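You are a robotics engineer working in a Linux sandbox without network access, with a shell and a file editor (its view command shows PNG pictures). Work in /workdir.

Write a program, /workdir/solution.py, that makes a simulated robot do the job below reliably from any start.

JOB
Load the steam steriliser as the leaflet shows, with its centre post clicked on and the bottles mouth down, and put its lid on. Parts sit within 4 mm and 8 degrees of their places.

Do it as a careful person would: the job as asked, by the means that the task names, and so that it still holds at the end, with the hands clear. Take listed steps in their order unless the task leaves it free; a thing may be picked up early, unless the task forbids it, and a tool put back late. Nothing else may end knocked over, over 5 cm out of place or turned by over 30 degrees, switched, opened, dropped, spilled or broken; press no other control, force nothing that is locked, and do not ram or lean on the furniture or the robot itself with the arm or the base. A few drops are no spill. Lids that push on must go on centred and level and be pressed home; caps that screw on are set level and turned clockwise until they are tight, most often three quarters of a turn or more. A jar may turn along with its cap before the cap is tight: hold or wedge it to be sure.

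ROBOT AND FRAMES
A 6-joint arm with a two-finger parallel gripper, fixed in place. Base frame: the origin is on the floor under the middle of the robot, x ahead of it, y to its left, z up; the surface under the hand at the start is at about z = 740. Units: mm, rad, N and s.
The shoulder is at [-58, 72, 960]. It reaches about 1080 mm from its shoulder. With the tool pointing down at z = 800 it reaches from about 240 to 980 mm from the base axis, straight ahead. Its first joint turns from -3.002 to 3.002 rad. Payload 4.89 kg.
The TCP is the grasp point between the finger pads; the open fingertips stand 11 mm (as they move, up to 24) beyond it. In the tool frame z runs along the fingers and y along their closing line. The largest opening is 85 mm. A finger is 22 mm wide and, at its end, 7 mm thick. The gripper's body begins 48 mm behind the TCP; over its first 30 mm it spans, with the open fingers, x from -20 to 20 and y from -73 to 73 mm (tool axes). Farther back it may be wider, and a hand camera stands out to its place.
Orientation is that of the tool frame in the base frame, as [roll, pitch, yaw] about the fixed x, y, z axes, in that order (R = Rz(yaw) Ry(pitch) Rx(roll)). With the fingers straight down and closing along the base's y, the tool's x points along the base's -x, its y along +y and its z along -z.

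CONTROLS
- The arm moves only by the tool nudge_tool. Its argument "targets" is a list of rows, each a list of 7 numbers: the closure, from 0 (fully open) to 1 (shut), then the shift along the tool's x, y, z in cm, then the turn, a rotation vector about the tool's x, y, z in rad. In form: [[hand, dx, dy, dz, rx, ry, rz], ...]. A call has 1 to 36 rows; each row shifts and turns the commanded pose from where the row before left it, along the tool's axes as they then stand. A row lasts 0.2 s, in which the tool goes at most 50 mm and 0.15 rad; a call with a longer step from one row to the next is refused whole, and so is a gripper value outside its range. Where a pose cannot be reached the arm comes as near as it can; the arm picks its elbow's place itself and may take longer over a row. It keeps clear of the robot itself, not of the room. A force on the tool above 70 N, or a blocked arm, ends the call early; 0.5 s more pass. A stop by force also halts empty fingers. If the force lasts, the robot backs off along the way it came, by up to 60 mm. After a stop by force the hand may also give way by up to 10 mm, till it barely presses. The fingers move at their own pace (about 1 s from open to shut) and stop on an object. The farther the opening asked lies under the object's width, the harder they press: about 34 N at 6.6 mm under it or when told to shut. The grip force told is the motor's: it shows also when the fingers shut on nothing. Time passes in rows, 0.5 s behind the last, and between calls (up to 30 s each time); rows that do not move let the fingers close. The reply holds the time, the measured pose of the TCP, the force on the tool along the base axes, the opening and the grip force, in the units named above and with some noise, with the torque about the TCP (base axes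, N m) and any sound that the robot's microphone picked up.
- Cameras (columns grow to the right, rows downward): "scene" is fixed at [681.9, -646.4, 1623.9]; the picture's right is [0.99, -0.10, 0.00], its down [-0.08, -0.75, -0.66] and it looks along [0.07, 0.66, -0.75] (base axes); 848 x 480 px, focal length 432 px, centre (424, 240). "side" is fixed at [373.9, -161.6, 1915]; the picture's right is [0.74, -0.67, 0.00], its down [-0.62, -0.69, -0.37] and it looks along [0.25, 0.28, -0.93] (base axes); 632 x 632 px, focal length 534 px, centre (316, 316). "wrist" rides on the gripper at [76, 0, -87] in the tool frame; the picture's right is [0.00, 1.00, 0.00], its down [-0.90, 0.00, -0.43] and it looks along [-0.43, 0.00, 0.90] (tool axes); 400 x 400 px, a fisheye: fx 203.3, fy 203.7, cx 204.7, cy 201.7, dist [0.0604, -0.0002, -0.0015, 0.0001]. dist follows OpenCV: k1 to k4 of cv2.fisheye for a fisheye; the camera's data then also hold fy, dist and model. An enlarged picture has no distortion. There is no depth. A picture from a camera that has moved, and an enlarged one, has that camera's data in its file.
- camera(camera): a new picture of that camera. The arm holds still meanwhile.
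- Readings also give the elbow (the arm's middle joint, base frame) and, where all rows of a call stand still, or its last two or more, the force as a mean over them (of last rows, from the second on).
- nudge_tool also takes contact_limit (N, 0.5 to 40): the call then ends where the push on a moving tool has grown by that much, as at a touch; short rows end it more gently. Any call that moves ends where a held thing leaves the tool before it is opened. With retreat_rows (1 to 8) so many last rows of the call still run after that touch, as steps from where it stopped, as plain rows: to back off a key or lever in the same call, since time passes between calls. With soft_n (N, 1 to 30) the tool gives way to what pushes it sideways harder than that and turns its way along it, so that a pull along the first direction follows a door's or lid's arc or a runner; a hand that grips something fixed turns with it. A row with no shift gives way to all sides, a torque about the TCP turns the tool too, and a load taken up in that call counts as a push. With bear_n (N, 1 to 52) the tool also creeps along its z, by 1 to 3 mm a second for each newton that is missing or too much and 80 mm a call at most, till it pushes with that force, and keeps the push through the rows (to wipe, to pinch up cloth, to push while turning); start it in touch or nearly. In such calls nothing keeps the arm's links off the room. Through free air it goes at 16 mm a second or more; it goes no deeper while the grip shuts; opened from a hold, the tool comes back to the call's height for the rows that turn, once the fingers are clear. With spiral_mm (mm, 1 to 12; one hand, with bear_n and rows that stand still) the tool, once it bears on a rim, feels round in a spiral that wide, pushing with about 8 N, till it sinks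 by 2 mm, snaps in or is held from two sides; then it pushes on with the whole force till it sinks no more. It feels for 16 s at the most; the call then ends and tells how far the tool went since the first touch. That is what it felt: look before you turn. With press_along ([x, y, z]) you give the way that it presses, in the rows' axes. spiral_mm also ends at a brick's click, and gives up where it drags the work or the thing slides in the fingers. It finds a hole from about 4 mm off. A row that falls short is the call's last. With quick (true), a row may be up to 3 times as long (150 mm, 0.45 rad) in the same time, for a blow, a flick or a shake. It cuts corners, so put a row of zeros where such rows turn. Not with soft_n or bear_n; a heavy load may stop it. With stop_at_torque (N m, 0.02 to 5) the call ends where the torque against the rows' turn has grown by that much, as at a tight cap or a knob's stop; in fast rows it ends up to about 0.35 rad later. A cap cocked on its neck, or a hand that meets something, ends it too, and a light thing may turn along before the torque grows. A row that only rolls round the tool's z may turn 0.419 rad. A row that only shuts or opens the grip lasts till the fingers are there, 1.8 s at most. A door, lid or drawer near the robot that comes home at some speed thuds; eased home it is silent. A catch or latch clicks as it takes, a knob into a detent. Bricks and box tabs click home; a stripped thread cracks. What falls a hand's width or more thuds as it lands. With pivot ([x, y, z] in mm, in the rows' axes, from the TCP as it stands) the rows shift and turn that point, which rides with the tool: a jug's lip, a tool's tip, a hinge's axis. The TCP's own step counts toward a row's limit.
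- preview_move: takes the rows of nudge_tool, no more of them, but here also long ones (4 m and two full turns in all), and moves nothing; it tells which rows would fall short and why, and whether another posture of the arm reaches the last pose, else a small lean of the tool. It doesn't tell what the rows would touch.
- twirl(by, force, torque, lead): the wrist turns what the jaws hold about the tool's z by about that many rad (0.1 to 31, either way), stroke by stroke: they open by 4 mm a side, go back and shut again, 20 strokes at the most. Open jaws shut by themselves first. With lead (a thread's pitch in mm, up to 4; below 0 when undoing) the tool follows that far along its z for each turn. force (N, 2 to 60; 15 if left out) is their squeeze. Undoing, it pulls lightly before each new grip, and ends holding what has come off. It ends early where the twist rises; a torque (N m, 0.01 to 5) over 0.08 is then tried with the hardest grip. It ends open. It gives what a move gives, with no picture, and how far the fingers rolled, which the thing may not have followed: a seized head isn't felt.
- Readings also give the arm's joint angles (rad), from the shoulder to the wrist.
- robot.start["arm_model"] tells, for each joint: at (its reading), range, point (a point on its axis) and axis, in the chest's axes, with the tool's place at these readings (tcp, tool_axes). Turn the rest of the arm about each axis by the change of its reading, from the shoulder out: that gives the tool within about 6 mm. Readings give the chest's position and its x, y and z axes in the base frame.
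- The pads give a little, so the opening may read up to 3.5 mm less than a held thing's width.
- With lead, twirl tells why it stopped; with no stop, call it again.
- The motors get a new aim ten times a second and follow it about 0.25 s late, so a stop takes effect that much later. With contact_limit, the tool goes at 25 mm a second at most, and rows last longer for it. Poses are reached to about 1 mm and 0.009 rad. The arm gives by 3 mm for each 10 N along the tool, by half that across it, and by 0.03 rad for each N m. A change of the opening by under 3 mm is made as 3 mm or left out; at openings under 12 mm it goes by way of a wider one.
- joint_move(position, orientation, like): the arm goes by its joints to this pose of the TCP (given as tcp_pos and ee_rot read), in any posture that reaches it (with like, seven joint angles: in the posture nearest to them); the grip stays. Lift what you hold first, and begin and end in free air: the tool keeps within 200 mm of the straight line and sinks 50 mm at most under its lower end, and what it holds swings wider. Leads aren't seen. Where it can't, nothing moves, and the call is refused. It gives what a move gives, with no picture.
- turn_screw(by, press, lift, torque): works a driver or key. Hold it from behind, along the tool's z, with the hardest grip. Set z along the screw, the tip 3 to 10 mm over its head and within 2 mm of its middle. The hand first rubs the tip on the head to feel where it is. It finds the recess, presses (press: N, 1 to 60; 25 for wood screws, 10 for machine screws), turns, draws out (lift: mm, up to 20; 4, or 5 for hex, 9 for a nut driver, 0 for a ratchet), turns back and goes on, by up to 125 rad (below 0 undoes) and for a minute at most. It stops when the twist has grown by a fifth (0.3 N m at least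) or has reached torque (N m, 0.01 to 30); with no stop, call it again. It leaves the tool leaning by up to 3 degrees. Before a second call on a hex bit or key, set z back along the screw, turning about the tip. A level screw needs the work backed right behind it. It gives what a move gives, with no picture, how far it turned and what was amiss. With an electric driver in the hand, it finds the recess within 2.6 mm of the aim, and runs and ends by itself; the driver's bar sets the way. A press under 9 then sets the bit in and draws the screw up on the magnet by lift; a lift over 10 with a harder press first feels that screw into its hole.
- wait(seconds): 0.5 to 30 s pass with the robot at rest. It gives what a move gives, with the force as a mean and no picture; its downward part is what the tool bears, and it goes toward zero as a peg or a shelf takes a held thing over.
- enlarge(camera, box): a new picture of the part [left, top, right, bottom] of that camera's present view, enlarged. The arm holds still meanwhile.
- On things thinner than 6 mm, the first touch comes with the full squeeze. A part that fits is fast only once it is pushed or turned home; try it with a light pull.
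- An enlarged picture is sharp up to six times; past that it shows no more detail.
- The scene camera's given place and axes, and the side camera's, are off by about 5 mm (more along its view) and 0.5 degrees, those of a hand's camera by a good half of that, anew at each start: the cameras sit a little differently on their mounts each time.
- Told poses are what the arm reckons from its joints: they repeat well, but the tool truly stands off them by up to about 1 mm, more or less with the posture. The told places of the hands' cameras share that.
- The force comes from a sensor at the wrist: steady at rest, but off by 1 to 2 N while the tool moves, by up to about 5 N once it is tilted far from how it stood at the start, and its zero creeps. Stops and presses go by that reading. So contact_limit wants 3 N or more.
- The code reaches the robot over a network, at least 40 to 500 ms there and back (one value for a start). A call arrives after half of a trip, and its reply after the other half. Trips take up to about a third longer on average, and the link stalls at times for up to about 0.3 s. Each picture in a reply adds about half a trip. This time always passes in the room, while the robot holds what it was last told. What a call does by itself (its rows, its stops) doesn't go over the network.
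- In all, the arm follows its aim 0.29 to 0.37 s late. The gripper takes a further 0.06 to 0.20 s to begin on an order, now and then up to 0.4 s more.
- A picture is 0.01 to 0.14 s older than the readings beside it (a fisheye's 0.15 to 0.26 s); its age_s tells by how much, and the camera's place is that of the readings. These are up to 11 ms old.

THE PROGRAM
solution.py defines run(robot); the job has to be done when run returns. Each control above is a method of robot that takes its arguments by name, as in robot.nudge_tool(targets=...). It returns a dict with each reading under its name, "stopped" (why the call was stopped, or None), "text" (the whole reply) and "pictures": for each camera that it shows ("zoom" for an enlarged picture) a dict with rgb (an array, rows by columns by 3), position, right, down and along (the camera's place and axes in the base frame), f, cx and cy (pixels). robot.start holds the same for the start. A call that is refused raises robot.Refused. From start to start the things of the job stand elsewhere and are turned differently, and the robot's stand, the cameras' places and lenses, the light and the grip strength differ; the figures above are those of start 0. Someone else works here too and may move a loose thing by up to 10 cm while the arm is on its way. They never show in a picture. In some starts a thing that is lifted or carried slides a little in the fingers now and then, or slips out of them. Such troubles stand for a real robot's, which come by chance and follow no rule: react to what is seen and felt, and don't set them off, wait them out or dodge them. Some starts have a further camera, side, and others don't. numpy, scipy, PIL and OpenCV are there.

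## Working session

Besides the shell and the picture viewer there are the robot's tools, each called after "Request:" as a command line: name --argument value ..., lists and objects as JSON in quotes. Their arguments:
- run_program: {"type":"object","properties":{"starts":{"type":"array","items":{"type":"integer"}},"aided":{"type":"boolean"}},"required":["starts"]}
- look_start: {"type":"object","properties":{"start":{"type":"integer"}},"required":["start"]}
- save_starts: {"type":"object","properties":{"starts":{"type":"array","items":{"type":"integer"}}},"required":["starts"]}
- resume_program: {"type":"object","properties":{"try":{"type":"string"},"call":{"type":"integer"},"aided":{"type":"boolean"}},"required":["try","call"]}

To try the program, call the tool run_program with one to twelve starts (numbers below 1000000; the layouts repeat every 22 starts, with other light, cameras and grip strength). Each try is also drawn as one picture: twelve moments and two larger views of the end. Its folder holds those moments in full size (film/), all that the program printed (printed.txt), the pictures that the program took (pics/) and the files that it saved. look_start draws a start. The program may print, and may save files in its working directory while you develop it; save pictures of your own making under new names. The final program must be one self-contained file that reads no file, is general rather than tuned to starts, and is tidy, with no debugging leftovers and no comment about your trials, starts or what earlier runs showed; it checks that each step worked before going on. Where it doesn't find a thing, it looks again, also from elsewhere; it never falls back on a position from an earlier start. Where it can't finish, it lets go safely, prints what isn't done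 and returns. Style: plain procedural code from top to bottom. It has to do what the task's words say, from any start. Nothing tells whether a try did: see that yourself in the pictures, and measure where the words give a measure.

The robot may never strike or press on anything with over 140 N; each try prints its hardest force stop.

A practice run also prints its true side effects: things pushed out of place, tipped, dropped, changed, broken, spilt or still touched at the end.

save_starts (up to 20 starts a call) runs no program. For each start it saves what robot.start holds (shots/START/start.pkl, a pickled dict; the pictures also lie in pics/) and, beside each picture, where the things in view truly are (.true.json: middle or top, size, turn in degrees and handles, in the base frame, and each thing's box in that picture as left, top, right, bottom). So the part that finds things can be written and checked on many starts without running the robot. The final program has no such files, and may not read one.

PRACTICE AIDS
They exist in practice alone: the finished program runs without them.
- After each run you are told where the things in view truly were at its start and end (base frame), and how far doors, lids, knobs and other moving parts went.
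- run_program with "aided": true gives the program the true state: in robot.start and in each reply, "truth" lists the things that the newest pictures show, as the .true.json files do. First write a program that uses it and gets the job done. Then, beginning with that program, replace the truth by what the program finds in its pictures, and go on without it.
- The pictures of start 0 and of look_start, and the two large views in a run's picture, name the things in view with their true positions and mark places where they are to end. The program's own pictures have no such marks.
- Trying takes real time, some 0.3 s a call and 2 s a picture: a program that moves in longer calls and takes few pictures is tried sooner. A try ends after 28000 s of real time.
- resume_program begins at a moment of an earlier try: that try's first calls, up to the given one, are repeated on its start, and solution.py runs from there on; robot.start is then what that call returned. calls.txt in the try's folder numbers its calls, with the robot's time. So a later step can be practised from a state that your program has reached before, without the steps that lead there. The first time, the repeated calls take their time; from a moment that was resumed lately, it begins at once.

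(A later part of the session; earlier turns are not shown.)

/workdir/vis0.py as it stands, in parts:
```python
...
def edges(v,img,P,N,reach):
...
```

View /workdir/tmp/a.png

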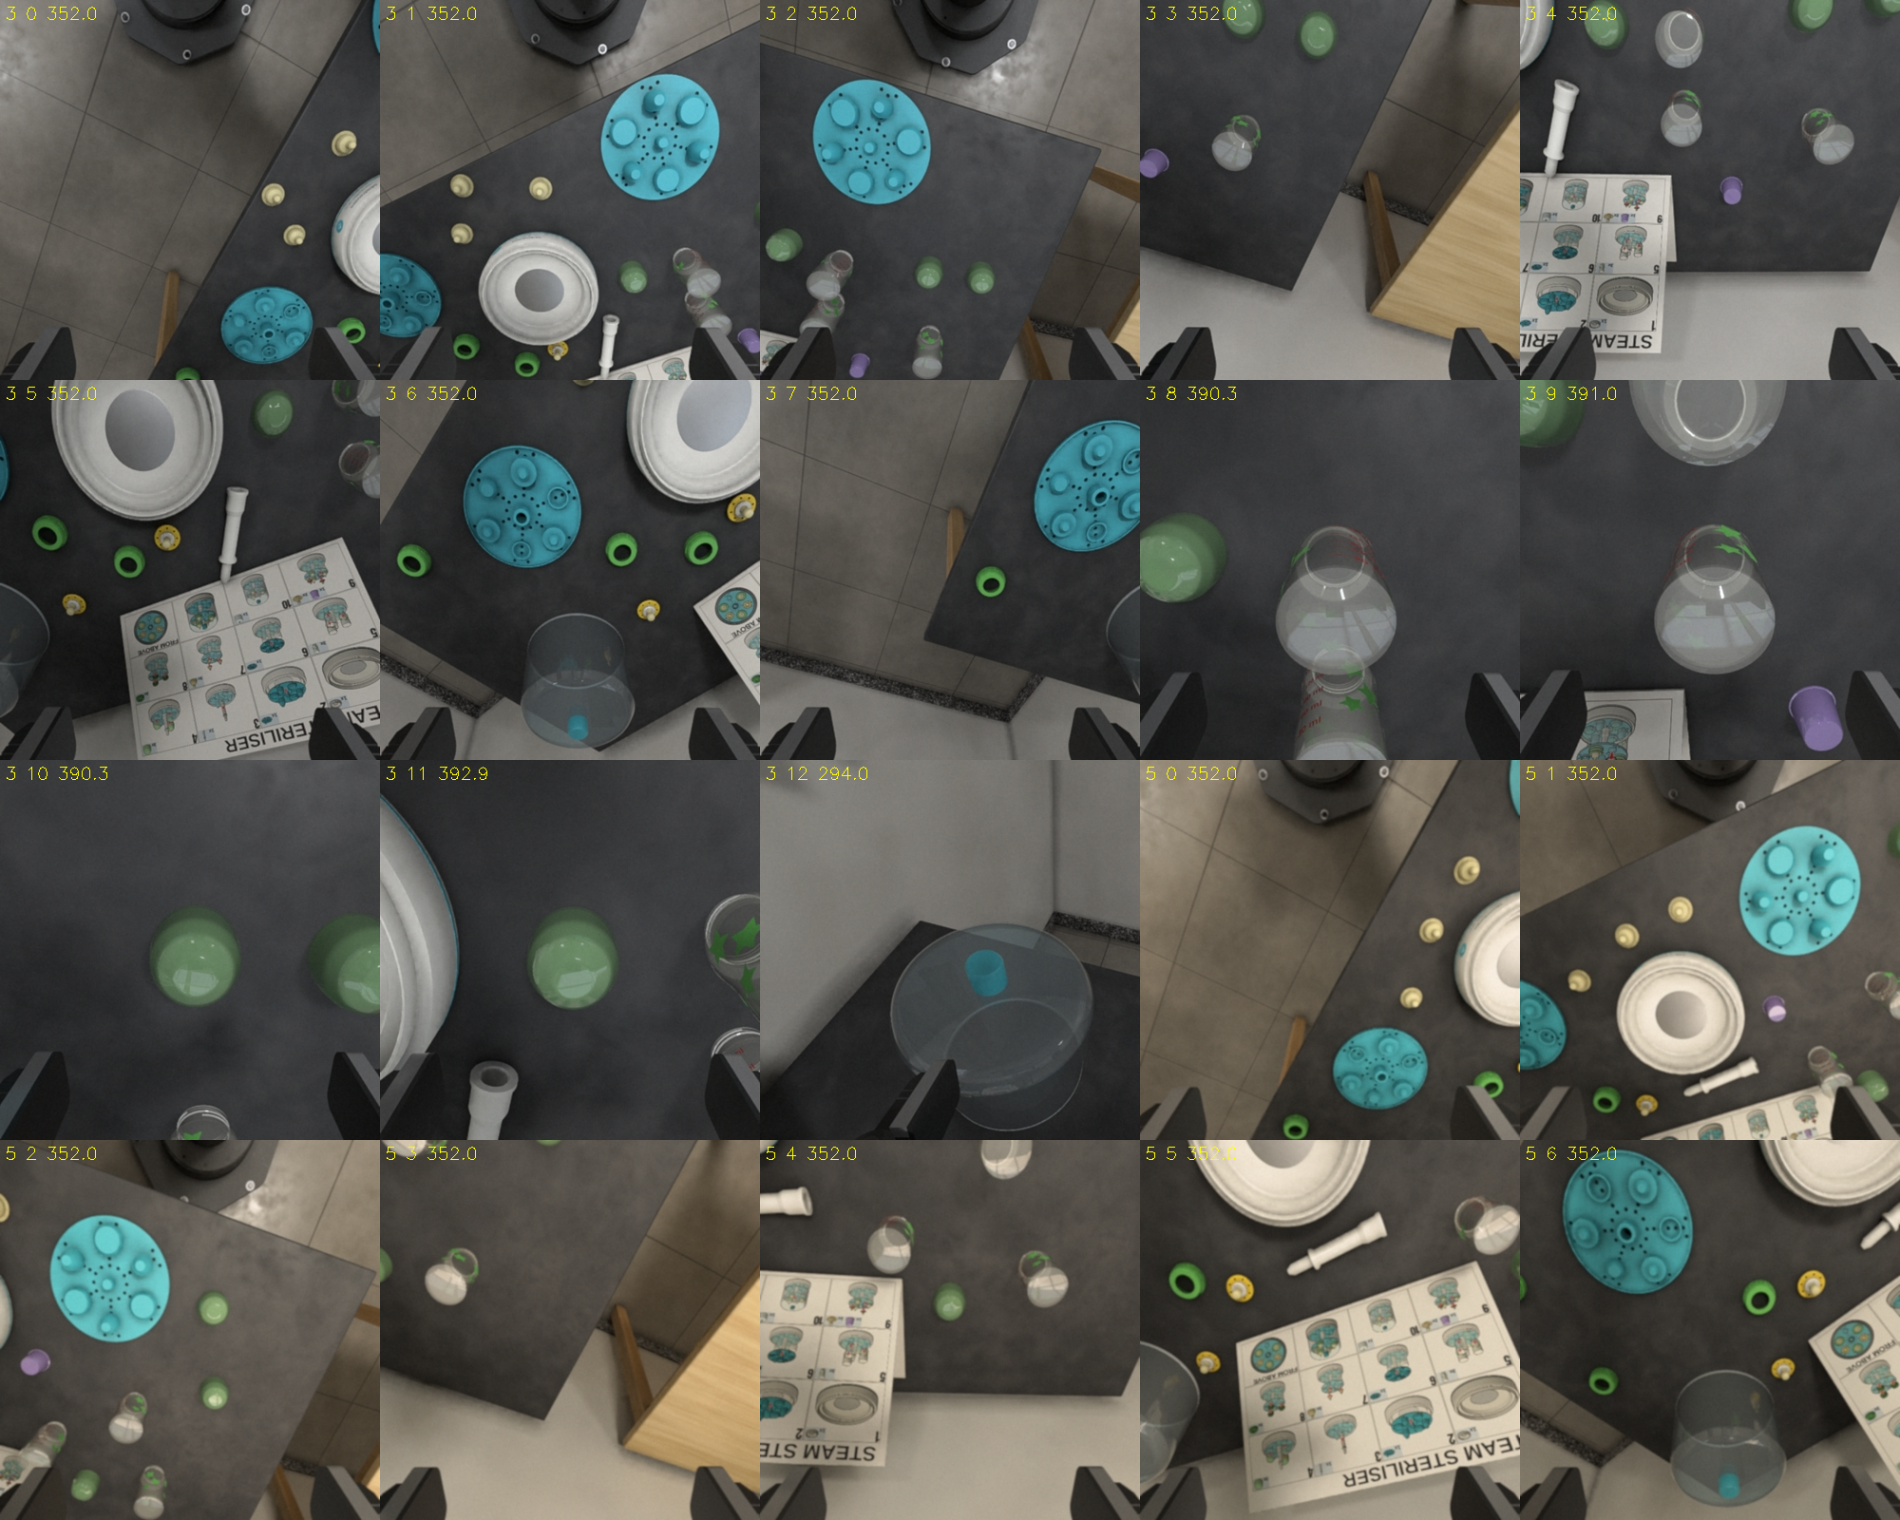

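```bash
cd /workdir; python3 - <<'E'
import json, numpy as np
def ray(f,u,v):
    p=json.load(open(f)); d=np.array(p['along'])+np.array(p['right'])*(u-p['cx'])/p['f']+np.array(p['down'])*(v-p['cy'])/p['f']; return np.array(p['position']),d/np.linalg.norm(d)
P=[]
for a,b in (((10,134),(270,18)),((618,135),(650,163)),((44,507),(188,297)),((570,508),(522,466))):
    A=0;B=0
    for o,d in (ray('runs/004_start0/pics/001_zoom.json',*a),ray('runs/004_start0/pics/013_zoom.json',*b)):
        M=np.eye(3)-np.outer(d,d); A=A+M; B=B+M@o
    P.append(np.linalg.solve(A,B))
P=np.array(P); print(P.round()); print(np.linalg.norm(P[0]-P[1]),np.linalg.norm(P[2]-P[3]),np.linalg.norm((P[0]-P[2])[:2]),(P[0]-P[2])[2],np.linalg.norm((P[1]-P[3])[:2]),(P[1]-P[3])[2])
o,d=ray('runs/004_start0/pics/013_zoom.json',613,362); print(o+d*(P[3][2]-o[2])/d[2]-P[3])
E
grep -n "" runs/007_start1/calls.txt | sed -n 24,40p | cut -c1-120
```

```text
[[ 782.  540.  992.]
 [1088.  250.  999.]
 [ 679.  423.  738.]
 [ 984.  133.  749.]]
421.4781424864634 420.74853390558553 156.59036320003588 254.03278126707482 156.33420345698718 249.69281787703528
[1.21142403e+02 1.30015919e+02 1.13686838e-13]
24:24 46.5 s nudge_tool
25:25 47.0 s enlarge
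26:26 49.4 s nudge_tool
27:27 52.2 s nudge_tool
28:28 54.4 s nudge_tool
29:29 54.8 s enlarge
30:30 57.2 s nudge_tool
31:31 58.9 s nudge_tool
32:32 61.5 s nudge_tool
33:33 61.9 s enlarge
34:34 66.8 s nudge_tool
35:35 73.0 s nudge_tool
36:36 73.4 s enlarge
37:37 79.7 s nudge_tool
38:38 84.1 s nudge_tool
39:39 86.8 s nudge_tool
40:40 88.4 s nudge_tool
```

```bash
mkdir -p /workdir/src; cd /workdir/src; cat > p1.py <<'E'
"""Load the steam steriliser as its leaflet shows, and put its lid on.

Order: rack, post, covers, bottles, deck, teats, rings, cup, soothers, lid.

Every part is a solid of revolution, found by fitting its outline to pictures of
the wrist camera. A thing is a dict with its kind, "pos" (the middle of its lower
end) and "axis". A hand pose is [x, y, z, yaw, tilt] with the jaws' closing line
level: the camera looks toward the yaw, and a positive tilt swings the fingers
that way. Units are mm, rad and N, in the base frame.
"""
import itertools

import cv2
import numpy as np
from scipy.optimize import least_squares
from scipy.spatial.transform import Rotation

# ---------------------------------------------------------------- the parts

TABLE = 740.0
UP = np.array([0.0, 0.0, 1.0])

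# (radius, height) from the lower end to the upper one
PROFILE = {name: np.array(points, float) for name, points in {
    "base": [(0, 0), (99, 0), (108, 7), (108, 48), (106.5, 53), (99, 54), (98, 64), (96, 64),
             (95, 44), (0, 44)],
    "rack": [(0, 0), (93.5, 0), (93.5, 4), (0, 4)],
    "stub": [(0, 4), (9.7, 4), (9.7, 22.5), (7, 27.5), (0, 27.5)],
    "peg": [(0, 4), (16.3, 4), (16, 28), (7, 46), (0, 46)],
    "mound": [(0, 4), (24.5, 4), (24.5, 9), (18, 16), (0, 16)],
    "deck": [(0, 0), (92.3, 0), (92.3, 8), (90, 8), (90, 4), (0, 4)],
    "hub": [(0, 4), (13, 4), (13, 31), (0, 31)],
    "plinth": [(0, 4), (18.5, 4), (18.5, 20), (9, 20), (9, 27), (5, 32), (0, 32)],
    "socket": [(0, 4), (16, 4), (16, 11), (0, 11)],
    "boss": [(0, 4), (16, 4), (14.5, 12), (9, 18.5), (0, 18.5)],
    "lid": [(0, 0), (104, 0), (99, 168), (90, 181), (0, 182)],
    "knob": [(0, 182), (16.6, 182), (16.6, 208), (15, 211), (0, 211)],
    "post": [(0, 0), (16, 0), (16, 3.5), (14, 7.5), (14, 28.5), (11, 36), (11, 104), (15, 110),
             (15, 113), (8, 114), (8, 147), (3.8, 155), (0, 155)],
    "cover": [(0, 0), (26.8, 0), (26.7, 15), (25.5, 28), (21.5, 39), (19, 42), (11, 46.5), (0, 47.5)],
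    "bottle": [(0, 0), (19.8, 0), (19.8, 17), (26.8, 25), (26.8, 103), (25, 105.5), (0, 105.5)],
    "teat": [(0, 0), (19, 0), (19, 2.3), (14.6, 2.3), (14.6, 10), (12.6, 15.6), (6.8, 22.2),
             (4.9, 26.7), (5.7, 32.6), (4.1, 35.3), (0, 35.8)],
    "ring": [(0, 0), (26.5, 0), (26.5, 8.2), (24.1, 8.6), (24.1, 18), (22.8, 20.1), (0, 20.1)],
    "cup": [(0, 0), (19.4, 0), (19.4, 2), (18.2, 2), (14.9, 36.7), (0, 36.7)],
    "soother": [(0, 0), (11, 0), (11, 9), (21, 9.5), (21, 11.5), (11.5, 12.5), (11.5, 18), (5.8, 18),
                (5, 26.5), (7.4, 35.5), (5.5, 41), (0, 42.5)],
}.items()}

# What stands on the trays: the middle piece, and the stations by their angle in degrees
MIDDLE = {"rack": "stub", "deck": "hub", "lid": "knob"}
STATION_RADIUS = 61.0
STATIONS = {
    "rack": {"peg": (90, 210, 330), "mound": (30, 150, 270)},
    "deck": {"plinth": (90, 210, 330), "socket": (30, 150), "boss": (270,)},
}
PLATE = 4.0
HOLES = np.array([(r * np.cos(a), r * np.sin(a), PLATE) for r, angles in (
    (26.0, range(0, 360, 30)), (36.1, range(30, 390, 60)), (79.1, range(30, 390, 60)),
    (84.1, range(22, 382, 60)), (84.1, range(38, 398, 60))) for a in np.radians(angles)])
LEAFLET_HALF_WIDTH, LEAFLET_DEPTH, LEAFLET_HEIGHT = 210.0, 156.0, 252.0

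COUNT = {"base": 1, "rack": 1, "deck": 1, "lid": 1, "post": 1, "cover": 3, "bottle": 3,
         "teat": 3, "ring": 3, "cup": 1, "soother": 2}
COLOUR = {"base": "white", "rack": "teal", "deck": "teal", "lid": "teal", "post": "white",
          "cover": "green", "bottle": "white", "teat": "yellow", "ring": "green",
          "cup": "purple", "soother": "yellow"}

# The robot, its latest reading, the camera's mount and all that has been found
world = {}


def unit(v):
    v = np.asarray(v, float)
    return v / (np.linalg.norm(v, axis=-1, keepdims=True) + 1e-12)


def heading(angle):
    return np.stack([np.cos(angle), np.sin(angle), np.zeros_like(angle)], -1)


def wrap(angle, period=2 * np.pi):
    return (angle + period / 2) % period - period / 2


def level_distance(a, b):
    return float(np.hypot(a[0] - b[0], a[1] - b[1]))


def station(tray, degrees):
    return tray["pos"] + STATION_RADIUS * heading(tray["yaw"] + np.radians(degrees))


def solids(thing):
    """The (profile name, position) of each round piece that a thing is made of."""
    kind = thing["kind"]
    pieces = [(kind, thing["pos"])]
    if kind in MIDDLE:
        pieces.append((MIDDLE[kind], thing["pos"]))
    if "yaw" in thing:
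        pieces += [(name, station(thing, a)) for name, angles in STATIONS[kind].items() for a in angles]
    return pieces


def within(profile, r, z):
    """Whether the points (r, z) lie inside a profile."""
    inside = np.zeros(np.shape(r), bool)
    for (r0, z0), (r1, z1) in zip(profile[:-1], profile[1:]):
        if z0 != z1:
            inside ^= ((z0 <= z) != (z1 <= z)) & (r < r0 + (z - z0) * (r1 - r0) / (z1 - z0))
    return inside


def solid_distance(name, pos, axis, points):
    """Distance of points from a round piece; below zero inside it."""
    profile = PROFILE[name]
    z = (points - pos) @ axis
    r = np.linalg.norm(points - pos - z[:, None] * axis, axis=1)
    step = np.diff(profile, axis=0)
    offset = np.stack([r, z], 1)[:, None] - profile[:-1]
    along = np.clip((offset * step).sum(2) / (step ** 2).sum(1), 0, 1)
    distance = np.linalg.norm(offset - along[..., None] * step, axis=2).min(1)
    return np.where(within(profile, r, z), -distance, distance)


def leaflet_distance(points):
    """Distance of points from the wedge that the standing leaflet fills."""
    foot, back = world["leaflet"]
    offset = points - foot
    depth, height = offset @ back, offset[:, 2]
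    face = unit([-LEAFLET_HEIGHT, LEAFLET_DEPTH])
    front = np.max([depth * face[0] + height * face[1], -depth, height - LEAFLET_HEIGHT], 0)
    beside = np.abs(offset @ np.cross(UP, back)) - LEAFLET_HALF_WIDTH
    return np.where((front > 0) & (beside > 0), np.hypot(front, beside), np.maximum(front, beside))

E
cat > p3.py <<'E'

# ---------------------------------------------------------------- pictures

def make_view(picture):
    """A distortion-free picture with its camera's pose as told and as calibrated."""
    axes = Rotation.from_matrix([picture["right"], picture["down"], picture["along"]]).as_matrix()
    view = {"rgb": cv2.GaussianBlur(picture["rgb"].astype(np.float32), (0, 0), 0.7),
            "told": (np.array(picture["position"], float), axes), "f": picture["f"],
            "centre": np.array([picture["cx"], picture["cy"]])}
    return corrected(view, world["mount error"])


def corrected(view, error):
    eye, axes = view["told"]
    return {**view, "eye": eye + error[3:] @ axes, "axes": Rotation.from_rotvec(error[:3]).as_matrix() @ axes}


def project(view, points):
    local = (points - view["eye"]) @ view["axes"].T
    return view["centre"] + view["f"] * local[..., :2] / np.maximum(local[..., 2:], 1)


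def on_level(view, pixels, z):
    """Where the rays through pixels meet the height z."""
    flat = (np.asarray(pixels, float) - view["centre"]) / view["f"]
    rays = np.concatenate([flat, np.ones_like(flat[..., :1])], -1) @ view["axes"]
    return view["eye"] + rays * (z - view["eye"][2]) / np.minimum(rays[..., 2:], -1e-3)


def in_picture(view, pixels):
    return ((pixels > 2) & (pixels < np.array(view["rgb"].shape[1::-1]) - 3)).all(-1)


def sample(image, pixels):
    grid = pixels.reshape(-1, pixels.shape[-2], 2).astype(np.float32)
    values = cv2.remap(image, grid[..., 0], grid[..., 1], cv2.INTER_LINEAR, borderMode=cv2.BORDER_REPLICATE)
    return values.reshape(pixels.shape[:-1] + image.shape[2:])


def shade(rgb, colour):
    """How much of a colour the pixels hold."""
    r, g, b = np.moveaxis(rgb, -1, 0)
    if colour == "teal":
        return np.minimum(g, b) - r
    if colour == "green":
        return g - np.maximum(r, b)
    if colour == "yellow":
        return np.minimum(r, g) - b
    if colour == "purple":
        return np.minimum(r, b) - g
    return np.minimum(np.minimum(r, g), b)


def tint(rgb, colour):
    """The same, free of brightness."""
    return shade(rgb, colour) / (rgb.max(-1) + 15)


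def from_above(view, centre, z, half, step):
    """The picture as laid out on the height z, and the place of each of its pixels."""
    ticks = np.arange(-half, half + step / 2, step)
    x, y = np.meshgrid(centre[0] + ticks, centre[1] + ticks)
    places = np.stack([x, y, np.full_like(x, z)], -1)
    pixels = project(view, places)
    return sample(view["rgb"], pixels), places, in_picture(view, pixels)


def outline(name, pos, axis, eye):
    """Points on the outer outline of a round piece as seen from eye, and their normals."""
    profile = PROFILE[name]
    size = max(2 * profile[:, 0].max(), np.ptp(profile[:, 1]))
    spacing = size / 40
    height = (eye - pos) @ axis
    toward = eye - pos - height * axis + 1e-6
    away = np.linalg.norm(toward)
    frame = np.array([toward / away, np.cross(axis, toward / away), axis])
    step = np.diff(profile, axis=0)
    normal = unit(np.c_[step[:, 1], -step[:, 0]])
    level = normal[:, 1] * height - (normal * profile[:-1]).sum(1)
    found = []
    for i in range(len(step)):
        if abs(level[i]) < abs(normal[i, 0] * away):
            angle = np.arccos(-level[i] / (normal[i, 0] * away))
            count = int(np.linalg.norm(step[i]) / spacing) + 1
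            found += [(side * angle, *(profile[i] + step[i] * (k + 0.5) / count), *normal[i])
                      for k in range(count) for side in (-1, 1)]
        if i and step[i - 1, 0] * step[i, 1] > step[i - 1, 1] * step[i, 0]:
            angles = np.linspace(0, 2 * np.pi, 2 * int(np.pi * profile[i, 0] / spacing) + 4, endpoint=False)
            below, above = (normal[j, 0] * away * np.cos(angles) + level[j] for j in (i - 1, i))
            found += [(angle, *profile[i], *(abs(b) * normal[i - 1] + abs(a) * normal[i]))
                      for angle, a, b in zip(angles, below, above) if a * b < 0]
    angle, r, z, outward, upward = np.array(found).T
    points = r[:, None] * heading(angle) + z[:, None] * UP
    normals = unit(outward[:, None] * heading(angle) + upward[:, None] * UP)
    sight = unit([away, 0, height] - points)[:, None] * np.linspace(-size, size, 100)[:, None]
    sight += (points + 0.3 * normals)[:, None]
    outer = ~within(profile, np.hypot(sight[..., 0], sight[..., 1]), sight[..., 2]).any(1)
    return pos + points[outer] @ frame, normals[outer] @ frame


def behind_hand(view, points):
    """Which points the hand hides from the camera."""
    if "hand" not in view:
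        return np.zeros(len(points), bool)
    centres, radii = view["hand"]
    length = np.linalg.norm(points - view["eye"], axis=1, keepdims=True)
    rays = (points - view["eye"]) / length
    along = np.clip(rays @ (centres - view["eye"]).T, 0, length)
    nearest = view["eye"] + rays[:, None] * along[..., None]
    return (np.linalg.norm(nearest - centres, axis=2) < radii + 1.5).any(1)


def edges_near(view, image, points, normals, reach):
    """For each outline point: the image normal, the way in pixels to the best edge, its step."""
    pixels = project(view, points)
    outward = unit(project(view, points + 0.5 * normals) - pixels)
    ticks = np.arange(-reach - 1.5, reach + 1.6, 0.5)
    values = sample(image, pixels[:, None] + outward[:, None] * ticks[:, None])
    steps, ticks = values[:, :-4] - values[:, 4:], ticks[2:-2]
    best = 1 + np.argmax((steps * np.exp(-0.5 * (ticks / reach) ** 2))[:, 1:-1], 1)
    before, peak, after = (steps[np.arange(len(best)), best + k] for k in (-1, 0, 1))
    offset = ticks[best] + np.clip(0.25 * (before - after) / np.minimum(before - 2 * peak + after, -1e-6), -1, 1)
    return outward, offset, peak


def fit_outline(view, thing, freedoms, pivot=None, outline_of=None):
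    """Fit a thing's outline to a view.

    Each freedom is (shift, turn, range): a way in which the thing may be off, about the
    pivot, and by how much. Returns the fitted thing with its "support", the share of its
    visible outline that lies on an edge, and "seen", the share that is visible.
    """
    name = "knob" if thing["kind"] == "lid" else thing["kind"]
    outline_of = outline_of or (lambda pos, axis: outline(name, pos, axis, view["eye"]))
    image = shade(view["rgb"], COLOUR[thing["kind"]])
    pos, axis = thing["pos"], thing["axis"]
    pivot = pos if pivot is None else pivot
    shifts, turns, ranges = (np.array(column, float) for column in zip(*freedoms))
    total = np.zeros(len(ranges))
    scale = view["f"] / np.linalg.norm(pos + axis * PROFILE[name][:, 1].mean() - view["eye"])
    fine = max(1.2, 0.5 * scale)
    for reach in (0, 0, 3 * fine, 2 * fine, 1.5 * fine, None):
        points, normals = outline_of(pos, axis)
        visible = in_picture(view, project(view, points)) & ~behind_hand(view, points)
        if visible.sum() < 15:
            return {**thing, "support": 0.0, "seen": 0.0}
        points, normals = points[visible], normals[visible]
        motions = shifts[:, None] + np.cross(turns[:, None], points - pivot)
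        outward, offset, strength = edges_near(view, image, points, normals, reach or 2 * fine)
        if reach is None:
            break
        if reach == 0:
            span = ranges / 4 if total.any() else ranges
            change = best_overlay(view, image, points, outward, motions, span, scale) + 1e-9
        else:
            slopes = ((project(view, points + 1e-3 * motions) - project(view, points)) * outward).sum(2).T * 1e3
            trust = np.clip(strength / (0.6 * np.percentile(strength, 75) + 1e-6), 0, 1)
            change = np.zeros(len(ranges))
            for _ in range(5):
                weight = trust / (1 + ((offset - slopes @ change) / (0.4 * reach)) ** 2) ** 2 / fine ** 2
                change = np.linalg.solve(slopes.T * weight @ slopes + np.diag(20 / ranges ** 2),
                                         slopes.T @ (weight * offset) - 20 * total / ranges ** 2)
        total += change
        turn = Rotation.from_rotvec(change @ turns)
        pos, axis = pivot + turn.apply(pos - pivot) + change @ shifts, turn.apply(axis)
        pivot = pivot + change @ shifts
    light = np.median(sample(view["rgb"], project(view, points)).max(1))
    on_edge = (np.abs(offset) < fine) & (strength > max(0.03 * light, 0.12 * np.percentile(strength, 75)))
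    return {**thing, "pos": pos, "axis": axis, "support": float(on_edge.mean()), "seen": float(visible.mean())}


def best_overlay(view, image, points, outward, motions, span, scale):
    """The mix of motions, tried on a grid, that lays most outline points on edges."""
    ticks = np.linspace(-1, 1, (21, 21, 11, 7, 5)[len(span) - 1])
    grid = np.array(list(itertools.product(ticks, repeat=len(span)))) * span
    width = max(1.2, 0.6 * scale * span[0] * (ticks[1] - ticks[0]))
    pixels = project(view, points + np.einsum("gk,kpx->gpx", grid, motions))
    steps = sample(image, pixels - width * outward) - sample(image, pixels + width * outward)
    score = np.tanh(steps / (0.3 * np.percentile(np.abs(steps), 95) + 1)).mean(1)
    return grid[np.argmax(score - 0.02 * ((grid / span) ** 2).sum(1))]


def fit_on_table(view, thing, reach):
    """Fit a thing that rests on a level and may be off by reach; one that lies may be turned too."""
    freedoms = [((1, 0, 0), (0, 0, 0), reach), ((0, 1, 0), (0, 0, 0), reach)]
    if abs(thing["axis"][2]) < 0.98:
        freedoms.append(((0, 0, 0), UP, reach / 60))
    return fit_outline(view, thing, freedoms, middle_of(thing))


def middle_of(thing):
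    name = "knob" if thing["kind"] == "lid" else thing["kind"]
    return thing["pos"] + thing["axis"] * (PROFILE[name][0, 1] + PROFILE[name][-1, 1]) / 2


# ---------------------------------------------------------------- the trays and their holes

def hole_places(view, tray):
    """The places of the small round spots on a tray's plate."""
    image, places, seen = from_above(view, tray["pos"], tray["pos"][2] + PLATE, 110, 0.5)
    radius = np.hypot(*np.mgrid[-10:11, -10:11]) * 0.5
    disc, rim = (mask.astype(np.float32) / mask.sum() for mask in (radius < 2.2, (radius > 3.4) & (radius < 4.6)))
    around = cv2.filter2D(image, -1, rim)
    spread = np.sqrt(np.maximum(cv2.filter2D(image ** 2, -1, rim) - around ** 2, 0).sum(2))
    contrast = np.linalg.norm(cv2.filter2D(image, -1, disc) - around, axis=2)
    score = (contrast - 1.5 * spread) * (tint(around, "teal") > 0.12) * seen
    peaks = (score > 0.06 * around.max(2) + 2) & (score == cv2.dilate(score, np.ones((11, 11), np.uint8)))
    found = []
    for row, col in np.argwhere(peaks[10:-10, 10:-10]) + 10:
        patch = np.s_[row - 10:row + 11, col - 10:col + 11]
        weight = np.linalg.norm(image[patch] - around[row, col], axis=2) / contrast[row, col]
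        weight = np.clip(weight - 0.3, 0, 0.4) * (radius < 3.8)
        found.append((places[patch] * weight[..., None]).sum((0, 1)) / weight.sum())
    return np.array(found).reshape(-1, 3)


def tray_holes(pos, yaw):
    return pos + Rotation.from_rotvec(yaw * UP).apply(HOLES)


def fit_holes(view, tray, reach):
    """Fit a tray's place, and its yaw to the nearest sixth of a turn, to its holes; None if too few show."""
    spots = hole_places(view, tray)
    if len(spots) < 5:
        return None
    best = (0, None, None)
    for yaw in tray.get("yaw", 0.0) + np.radians(np.arange(-30, 30, 1.5)):
        centres = (spots[:, None] - tray_holes(np.zeros(3), yaw)).reshape(-1, 3)[:, :2]
        centres = centres[np.linalg.norm(centres - tray["pos"][:2], axis=1) < reach]
        if len(centres):
            votes = np.exp(-((centres[:, None] - centres) ** 2).sum(2) / 3).sum(1)
            votes -= 0.5 * abs(yaw - tray.get("yaw", yaw))
            if votes.max() > best[0]:
                best = (votes.max(), np.r_[centres[votes.argmax()], tray["pos"][2]], yaw)
    votes, pos, yaw = best
    if votes < 4:
        return None
    for gate in (2.5, 1.5, 1.2):
        distance = np.linalg.norm(spots[:, None] - tray_holes(pos, yaw), axis=2)
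        matched = distance.min(1) < gate
        if matched.sum() < 5:
            return None
        index, points = distance.argmin(1)[matched], spots[matched]
        model, seen = (p[:, 0] + 1j * p[:, 1] for p in (HOLES[index], points))
        yaw += wrap(np.angle(((seen - seen.mean()) * (model - model.mean()).conj()).sum()) - yaw)
        centre = seen.mean() - model.mean() * np.exp(1j * yaw)
        pos = np.array([centre.real, centre.imag, pos[2]])
    return {**tray, "pos": pos, "yaw": yaw, "holes": (index, project(view, points))}


def station_match(view, tray):
    """How well the rims of a bare tray's stations lie on edges."""
    rims = {"peg": [(7, 46)], "mound": [(18, 16)], "plinth": [(18.5, 20)],
            "socket": [(13, 11), (16, 11)], "boss": [(9, 18.5)]}
    image = np.log(view["rgb"].mean(2) + 10)
    around = heading(np.linspace(0, 2 * np.pi, 40, endpoint=False))
    scores = []
    for name, pos in solids(tray)[2:]:
        for r, z in rims[name]:
            inner, outer = (sample(image, project(view, pos + z * UP + (r + d) * around)) for d in (-0.8, 0.8))
            scores.append(np.minimum(np.abs(inner - outer), 0.1).mean())
    return np.mean(scores)


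def fit_bare_tray(view, tray, reach):
    """Fit a tray with nothing on it, and tell the rack from the deck and which way it is turned."""
    found = fit_holes(view, {key: tray[key] for key in ("kind", "pos", "axis")}, reach)
    if found is None or len(found["holes"][0]) < 10:
        return None
    choices = [{**found, "kind": kind, "yaw": found["yaw"] + k * np.pi / 3}
               for kind, turns in (("rack", 2), ("deck", 6)) for k in range(turns)]
    return fit_holes(view, max(choices, key=lambda choice: station_match(view, choice)), 3)


# ---------------------------------------------------------------- finding things

def disc(diameter):
    side = int(max(diameter, 1)) | 1
    return cv2.getStructuringElement(cv2.MORPH_ELLIPSE, (side, side))


def upright(kind, x, y, z=TABLE):
    return {"kind": kind, "pos": np.array([x, y, z], float), "axis": UP}


def blob_guesses(view, kind):
    """Rough places for upright things of a kind, from patches of their colour and size."""
    name = "knob" if kind == "lid" else kind
    width = 2 * PROFILE[name][:, 0].max()
    z = TABLE + {"bottle": 100, "base": 55}.get(kind, PROFILE[name][[0, -1], 1].mean())
    scale = view["f"] / np.linalg.norm(on_level(view, (200, 200), z) - view["eye"])
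    if COLOUR[kind] == "white":
        grey = shade(view["rgb"], "white")
        ground = cv2.morphologyEx(grey, cv2.MORPH_OPEN, np.ones((int(1.7 * width * scale) | 1,) * 2, np.uint8))
        masks = [cv2.morphologyEx((grey > ratio * ground + 4).astype(np.uint8), cv2.MORPH_OPEN, disc(0.55 * width * scale))
                 for ratio in (1.25, 1.6, 2.2)]
    else:
        strength = tint(view["rgb"], COLOUR[kind])
        floor = {"teal": 0.15, "green": 0.08, "yellow": 0.16, "purple": 0.06}[COLOUR[kind]]
        masks = [(strength > floor * factor).astype(np.uint8) for factor in (1, 1.7)]
    guesses = []
    for mask in masks:
        for contour in cv2.findContours(mask, cv2.RETR_EXTERNAL, cv2.CHAIN_APPROX_NONE)[0]:
            if len(contour) < 12:
                continue
            shape = cv2.moments(cv2.convexHull(on_level(view, contour[:, 0], z)[:, :2].astype(np.float32)))
            if 0.4 < shape["m00"] / (np.pi * width ** 2 / 4) < (3.5 if kind == "lid" else 2.4):
                guess = upright(kind, shape["m10"] / shape["m00"], shape["m01"] / shape["m00"])
                if all(level_distance(guess["pos"], other["pos"]) > 8 for other in guesses):
                    guesses.append(guess)
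    return guesses


def post_guesses(view):
    """Rough places for the lying post, from bright bars that are dark on both sides."""
    image, places, seen = from_above(view, on_level(view, (200, 200), TABLE), TABLE + 15, 450, 3)
    grey = np.log(shade(image, "white") + 10)
    along, across = np.meshgrid(np.linspace(-45, 45, 7), (-21, 0, 21))
    rows, cols = np.nonzero(seen & (grey > cv2.blur(grey, (21, 21)) + 0.25))
    if not len(rows):
        return []
    angles = np.radians(np.arange(0, 180, 6))
    scores = []
    for angle in angles:
        offsets = (along.reshape(-1, 1) * heading(angle) + across.reshape(-1, 1) * heading(angle + np.pi / 2))[:, :2] / 3
        values = sample(grey, np.c_[cols, rows][None] + offsets[:, None]).reshape(3, 7, -1)
        scores.append(np.sort(values[1] - np.maximum(values[0], values[2]), 0)[:4].mean(0))
    scores = np.array(scores)
    guesses = []
    while scores.max() > 0.4 and len(guesses) < 12:
        turn, spot = np.unravel_index(scores.argmax(), scores.shape)
        centre = places[rows[spot], cols[spot]]
        for axis in (heading(angles[turn]), -heading(angles[turn])):
            guesses += [{"kind": "post", "pos": centre + UP - axis * length, "axis": unit(axis - 0.009 * UP)}
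                        for length in (55, 75, 95)]
        scores[:, np.linalg.norm(places[rows, cols] - centre, axis=1) < 80] = 0
    return guesses


def looks_right(view, thing):
    """Whether the colours inside a fitted outline are those of its kind."""
    kind = thing["kind"]
    points, _ = outline("knob" if kind == "lid" else kind, thing["pos"], thing["axis"], view["eye"])
    rim, centre = project(view, points), project(view, middle_of(thing))
    inside = sample(view["rgb"], np.concatenate([centre + (rim - centre) * k for k in (0.85, 0.7, 0.5)]))
    outside = sample(view["rgb"], centre + (rim - centre) * 1.25)
    strength = np.percentile(tint(inside, COLOUR[kind]), 70)
    if COLOUR[kind] == "white":
        brighter = np.median(shade(inside, "white")) / np.median(shade(outside, "white") + 1)
        neutral = max(np.median(tint(inside, colour)) for colour in ("green", "teal", "purple")) < 0.06
        return neutral and brighter > (1.1 if kind == "bottle" else 1.5)
    if COLOUR[kind] == "green":
        top = project(view, thing["pos"] + 20 * thing["axis"])[None]
        hollow = sample(view["rgb"], top)[0, 1] < 0.6 * np.percentile(inside[:, 1], 70)
        return strength > 0.1 and hollow == (kind == "ring")
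    if COLOUR[kind] == "yellow":
        return strength > 0.17 and (strength > 0.55) == (kind == "soother")
    return strength > (0.15 if COLOUR[kind] == "teal" else 0.06)


def sightings(view, kind):
    """The things of a kind that a view shows."""
    found = []
    for guess in post_guesses(view) if kind == "post" else blob_guesses(view, kind):
        if np.linalg.norm(guess["pos"][:2]) > 1400:
            continue
        thing = fit_on_table(view, guess, 15)
        if thing["support"] > 0.6 and thing["seen"] > 0.6 and looks_right(view, thing):
            found.append({**thing, "range": np.linalg.norm(thing["pos"] - view["eye"])})
    found.sort(key=lambda thing: -thing["support"])
    return [thing for i, thing in enumerate(found)
            if all(level_distance(middle_of(thing), middle_of(other)) > 35 for other in found[:i])]


def find_leaflet(views, base):
    """The middle of the leaflet's lower edge and the direction behind it; None if it doesn't show."""
    width = np.linspace(-1, 1, 15)[:, None] * (LEAFLET_HALF_WIDTH - 8)
    slope = unit([0, LEAFLET_DEPTH, LEAFLET_HEIGHT])
    across = np.array([1.0, 0, 0])
    rim = [width * across] + [side * LEAFLET_HALF_WIDTH * across + np.linspace(15, 100, 4)[:, None] * slope for side in (-1, 1)]
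    inward = np.repeat([slope, across, -across], [len(part) for part in rim], 0)
    rim = np.concatenate(rim)
    greys = [np.log(cv2.dilate(shade(view["rgb"], "white"), disc(3)) + 10) for view in views]
    best, spans = np.r_[base["pos"][:2], np.arctan2(base["pos"][1], base["pos"][0])], np.array([600, 600, 1.5])
    for counts, margin in (((41, 41, 31), 25), ((11, 11, 11), 8), ((9, 9, 9), 4)):
        grid = best + np.array(list(itertools.product(*(np.linspace(-1, 1, n) for n in counts)))) * spans
        grid = grid[((grid[:, :2] - base["pos"][:2]) * heading(grid[:, 2])[:, :2]).sum(1) > 100]
        back = heading(grid[:, 2])
        frames = np.stack([np.cross(back, UP), back, np.broadcast_to(UP, back.shape)], 1)
        foot = np.c_[grid[:, :2], np.full(len(grid), TABLE)][:, None]
        inner, outer = (foot + (rim + side * margin * inward) @ frames for side in (1, -1))
        total, count = 0, 1e-3
        for view, grey in zip(views, greys):
            a, b = project(view, inner), project(view, outer)
            seen = in_picture(view, a) & in_picture(view, b)
            total, count = total + np.clip(sample(grey, a) - sample(grey, b), -0.7, 0.7) * seen, count + seen
        score = (total / count).mean(1)
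        best, spans = grid[score.argmax()], 3 * spans / (np.array(counts) - 1)
    return (np.r_[best[:2], TABLE], heading(best[2])) if score.max() > 0.35 else None


def recognise(views, kinds):
    """The things of these kinds that the views show, the surest first."""
    groups = []
    for kind, view in itertools.product(kinds, views):
        for thing in sightings(view, kind):
            if world["leaflet"] and leaflet_distance(middle_of(thing)[None])[0] < 0:
                continue
            thing["weight"] = (thing["support"] - 0.5) ** 2 * thing["seen"] * 500 / thing["range"]
            for group in groups:
                if group[0]["kind"] == kind and level_distance(middle_of(group[0]), middle_of(thing)) < 30:
                    group.append(thing)
                    break
            else:
                groups.append([thing])
    groups.sort(key=lambda group: -sum(thing["weight"] for thing in group))
    return [max(group, key=lambda thing: thing["weight"]) for group in groups]

E
cd /workdir; cat > t7.py <<'E'
import pickle, json, time, sys
exec(open('src/p1.py').read()+open('src/p3.py').read())
for s in (1,3,5,7,13,16):
    world.update({'mount error':np.zeros(6),'leaflet':None})
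    L=pickle.load(open(f'runs/007_start{s}/log.pkl','rb')); V=[make_view(l[2]) for l in L[:8]]
    T={}
    for c in ('scene','side'):
        for t in json.load(open(f'shots/{s}/pics/000_{c}.true.json'))['things']: T[tuple(t['centre'])]=t['name']
    t0=time.time(); base=recognise(V,['base']); t1=time.time()
    world['leaflet']=find_leaflet(V,base[0]); print('start',s,world['leaflet'] and (world['leaflet'][0].round(),np.degrees(np.arctan2(*world['leaflet'][1][1::-1])).round()),round(t1-t0,1),round(time.time()-t1,1))
    for k in COUNT:
        if k=='deck': continue
        out=[]; t0=time.time()
        for th in recognise(V,[k]):
            d=[level_distance(c,th['pos']) for c,n in T.items() if k in n.split() [-1:] or (k=='rack' and 'deck' in n)]
            out.append((f'{min(d):.0f}' if d else str(th['pos'][:2].round().astype(int).tolist())+(str(th['axis'].round(1)) if k=='post' else ''))+f"/{th['support']:.2f}")
        print('  ',k,' '.join(out),f'({time.time()-t0:.1f}s)',end=';')
    print()
E
python3 t7.py
```

```text
Traceback (most recent call last):
  File "/workdir/t7.py", line 10, in <module>
    world['leaflet']=find_leaflet(V,base[0]); print('start',s,world['leaflet'] and (world['leaflet'][0].round(),np.degrees(np.arctan2(*world['leaflet'][1][1::-1])).round()),round(t1-t0,1),round(time.time()-t1,1))
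                                    ~~~~^^^
IndexError: list index out of range
```

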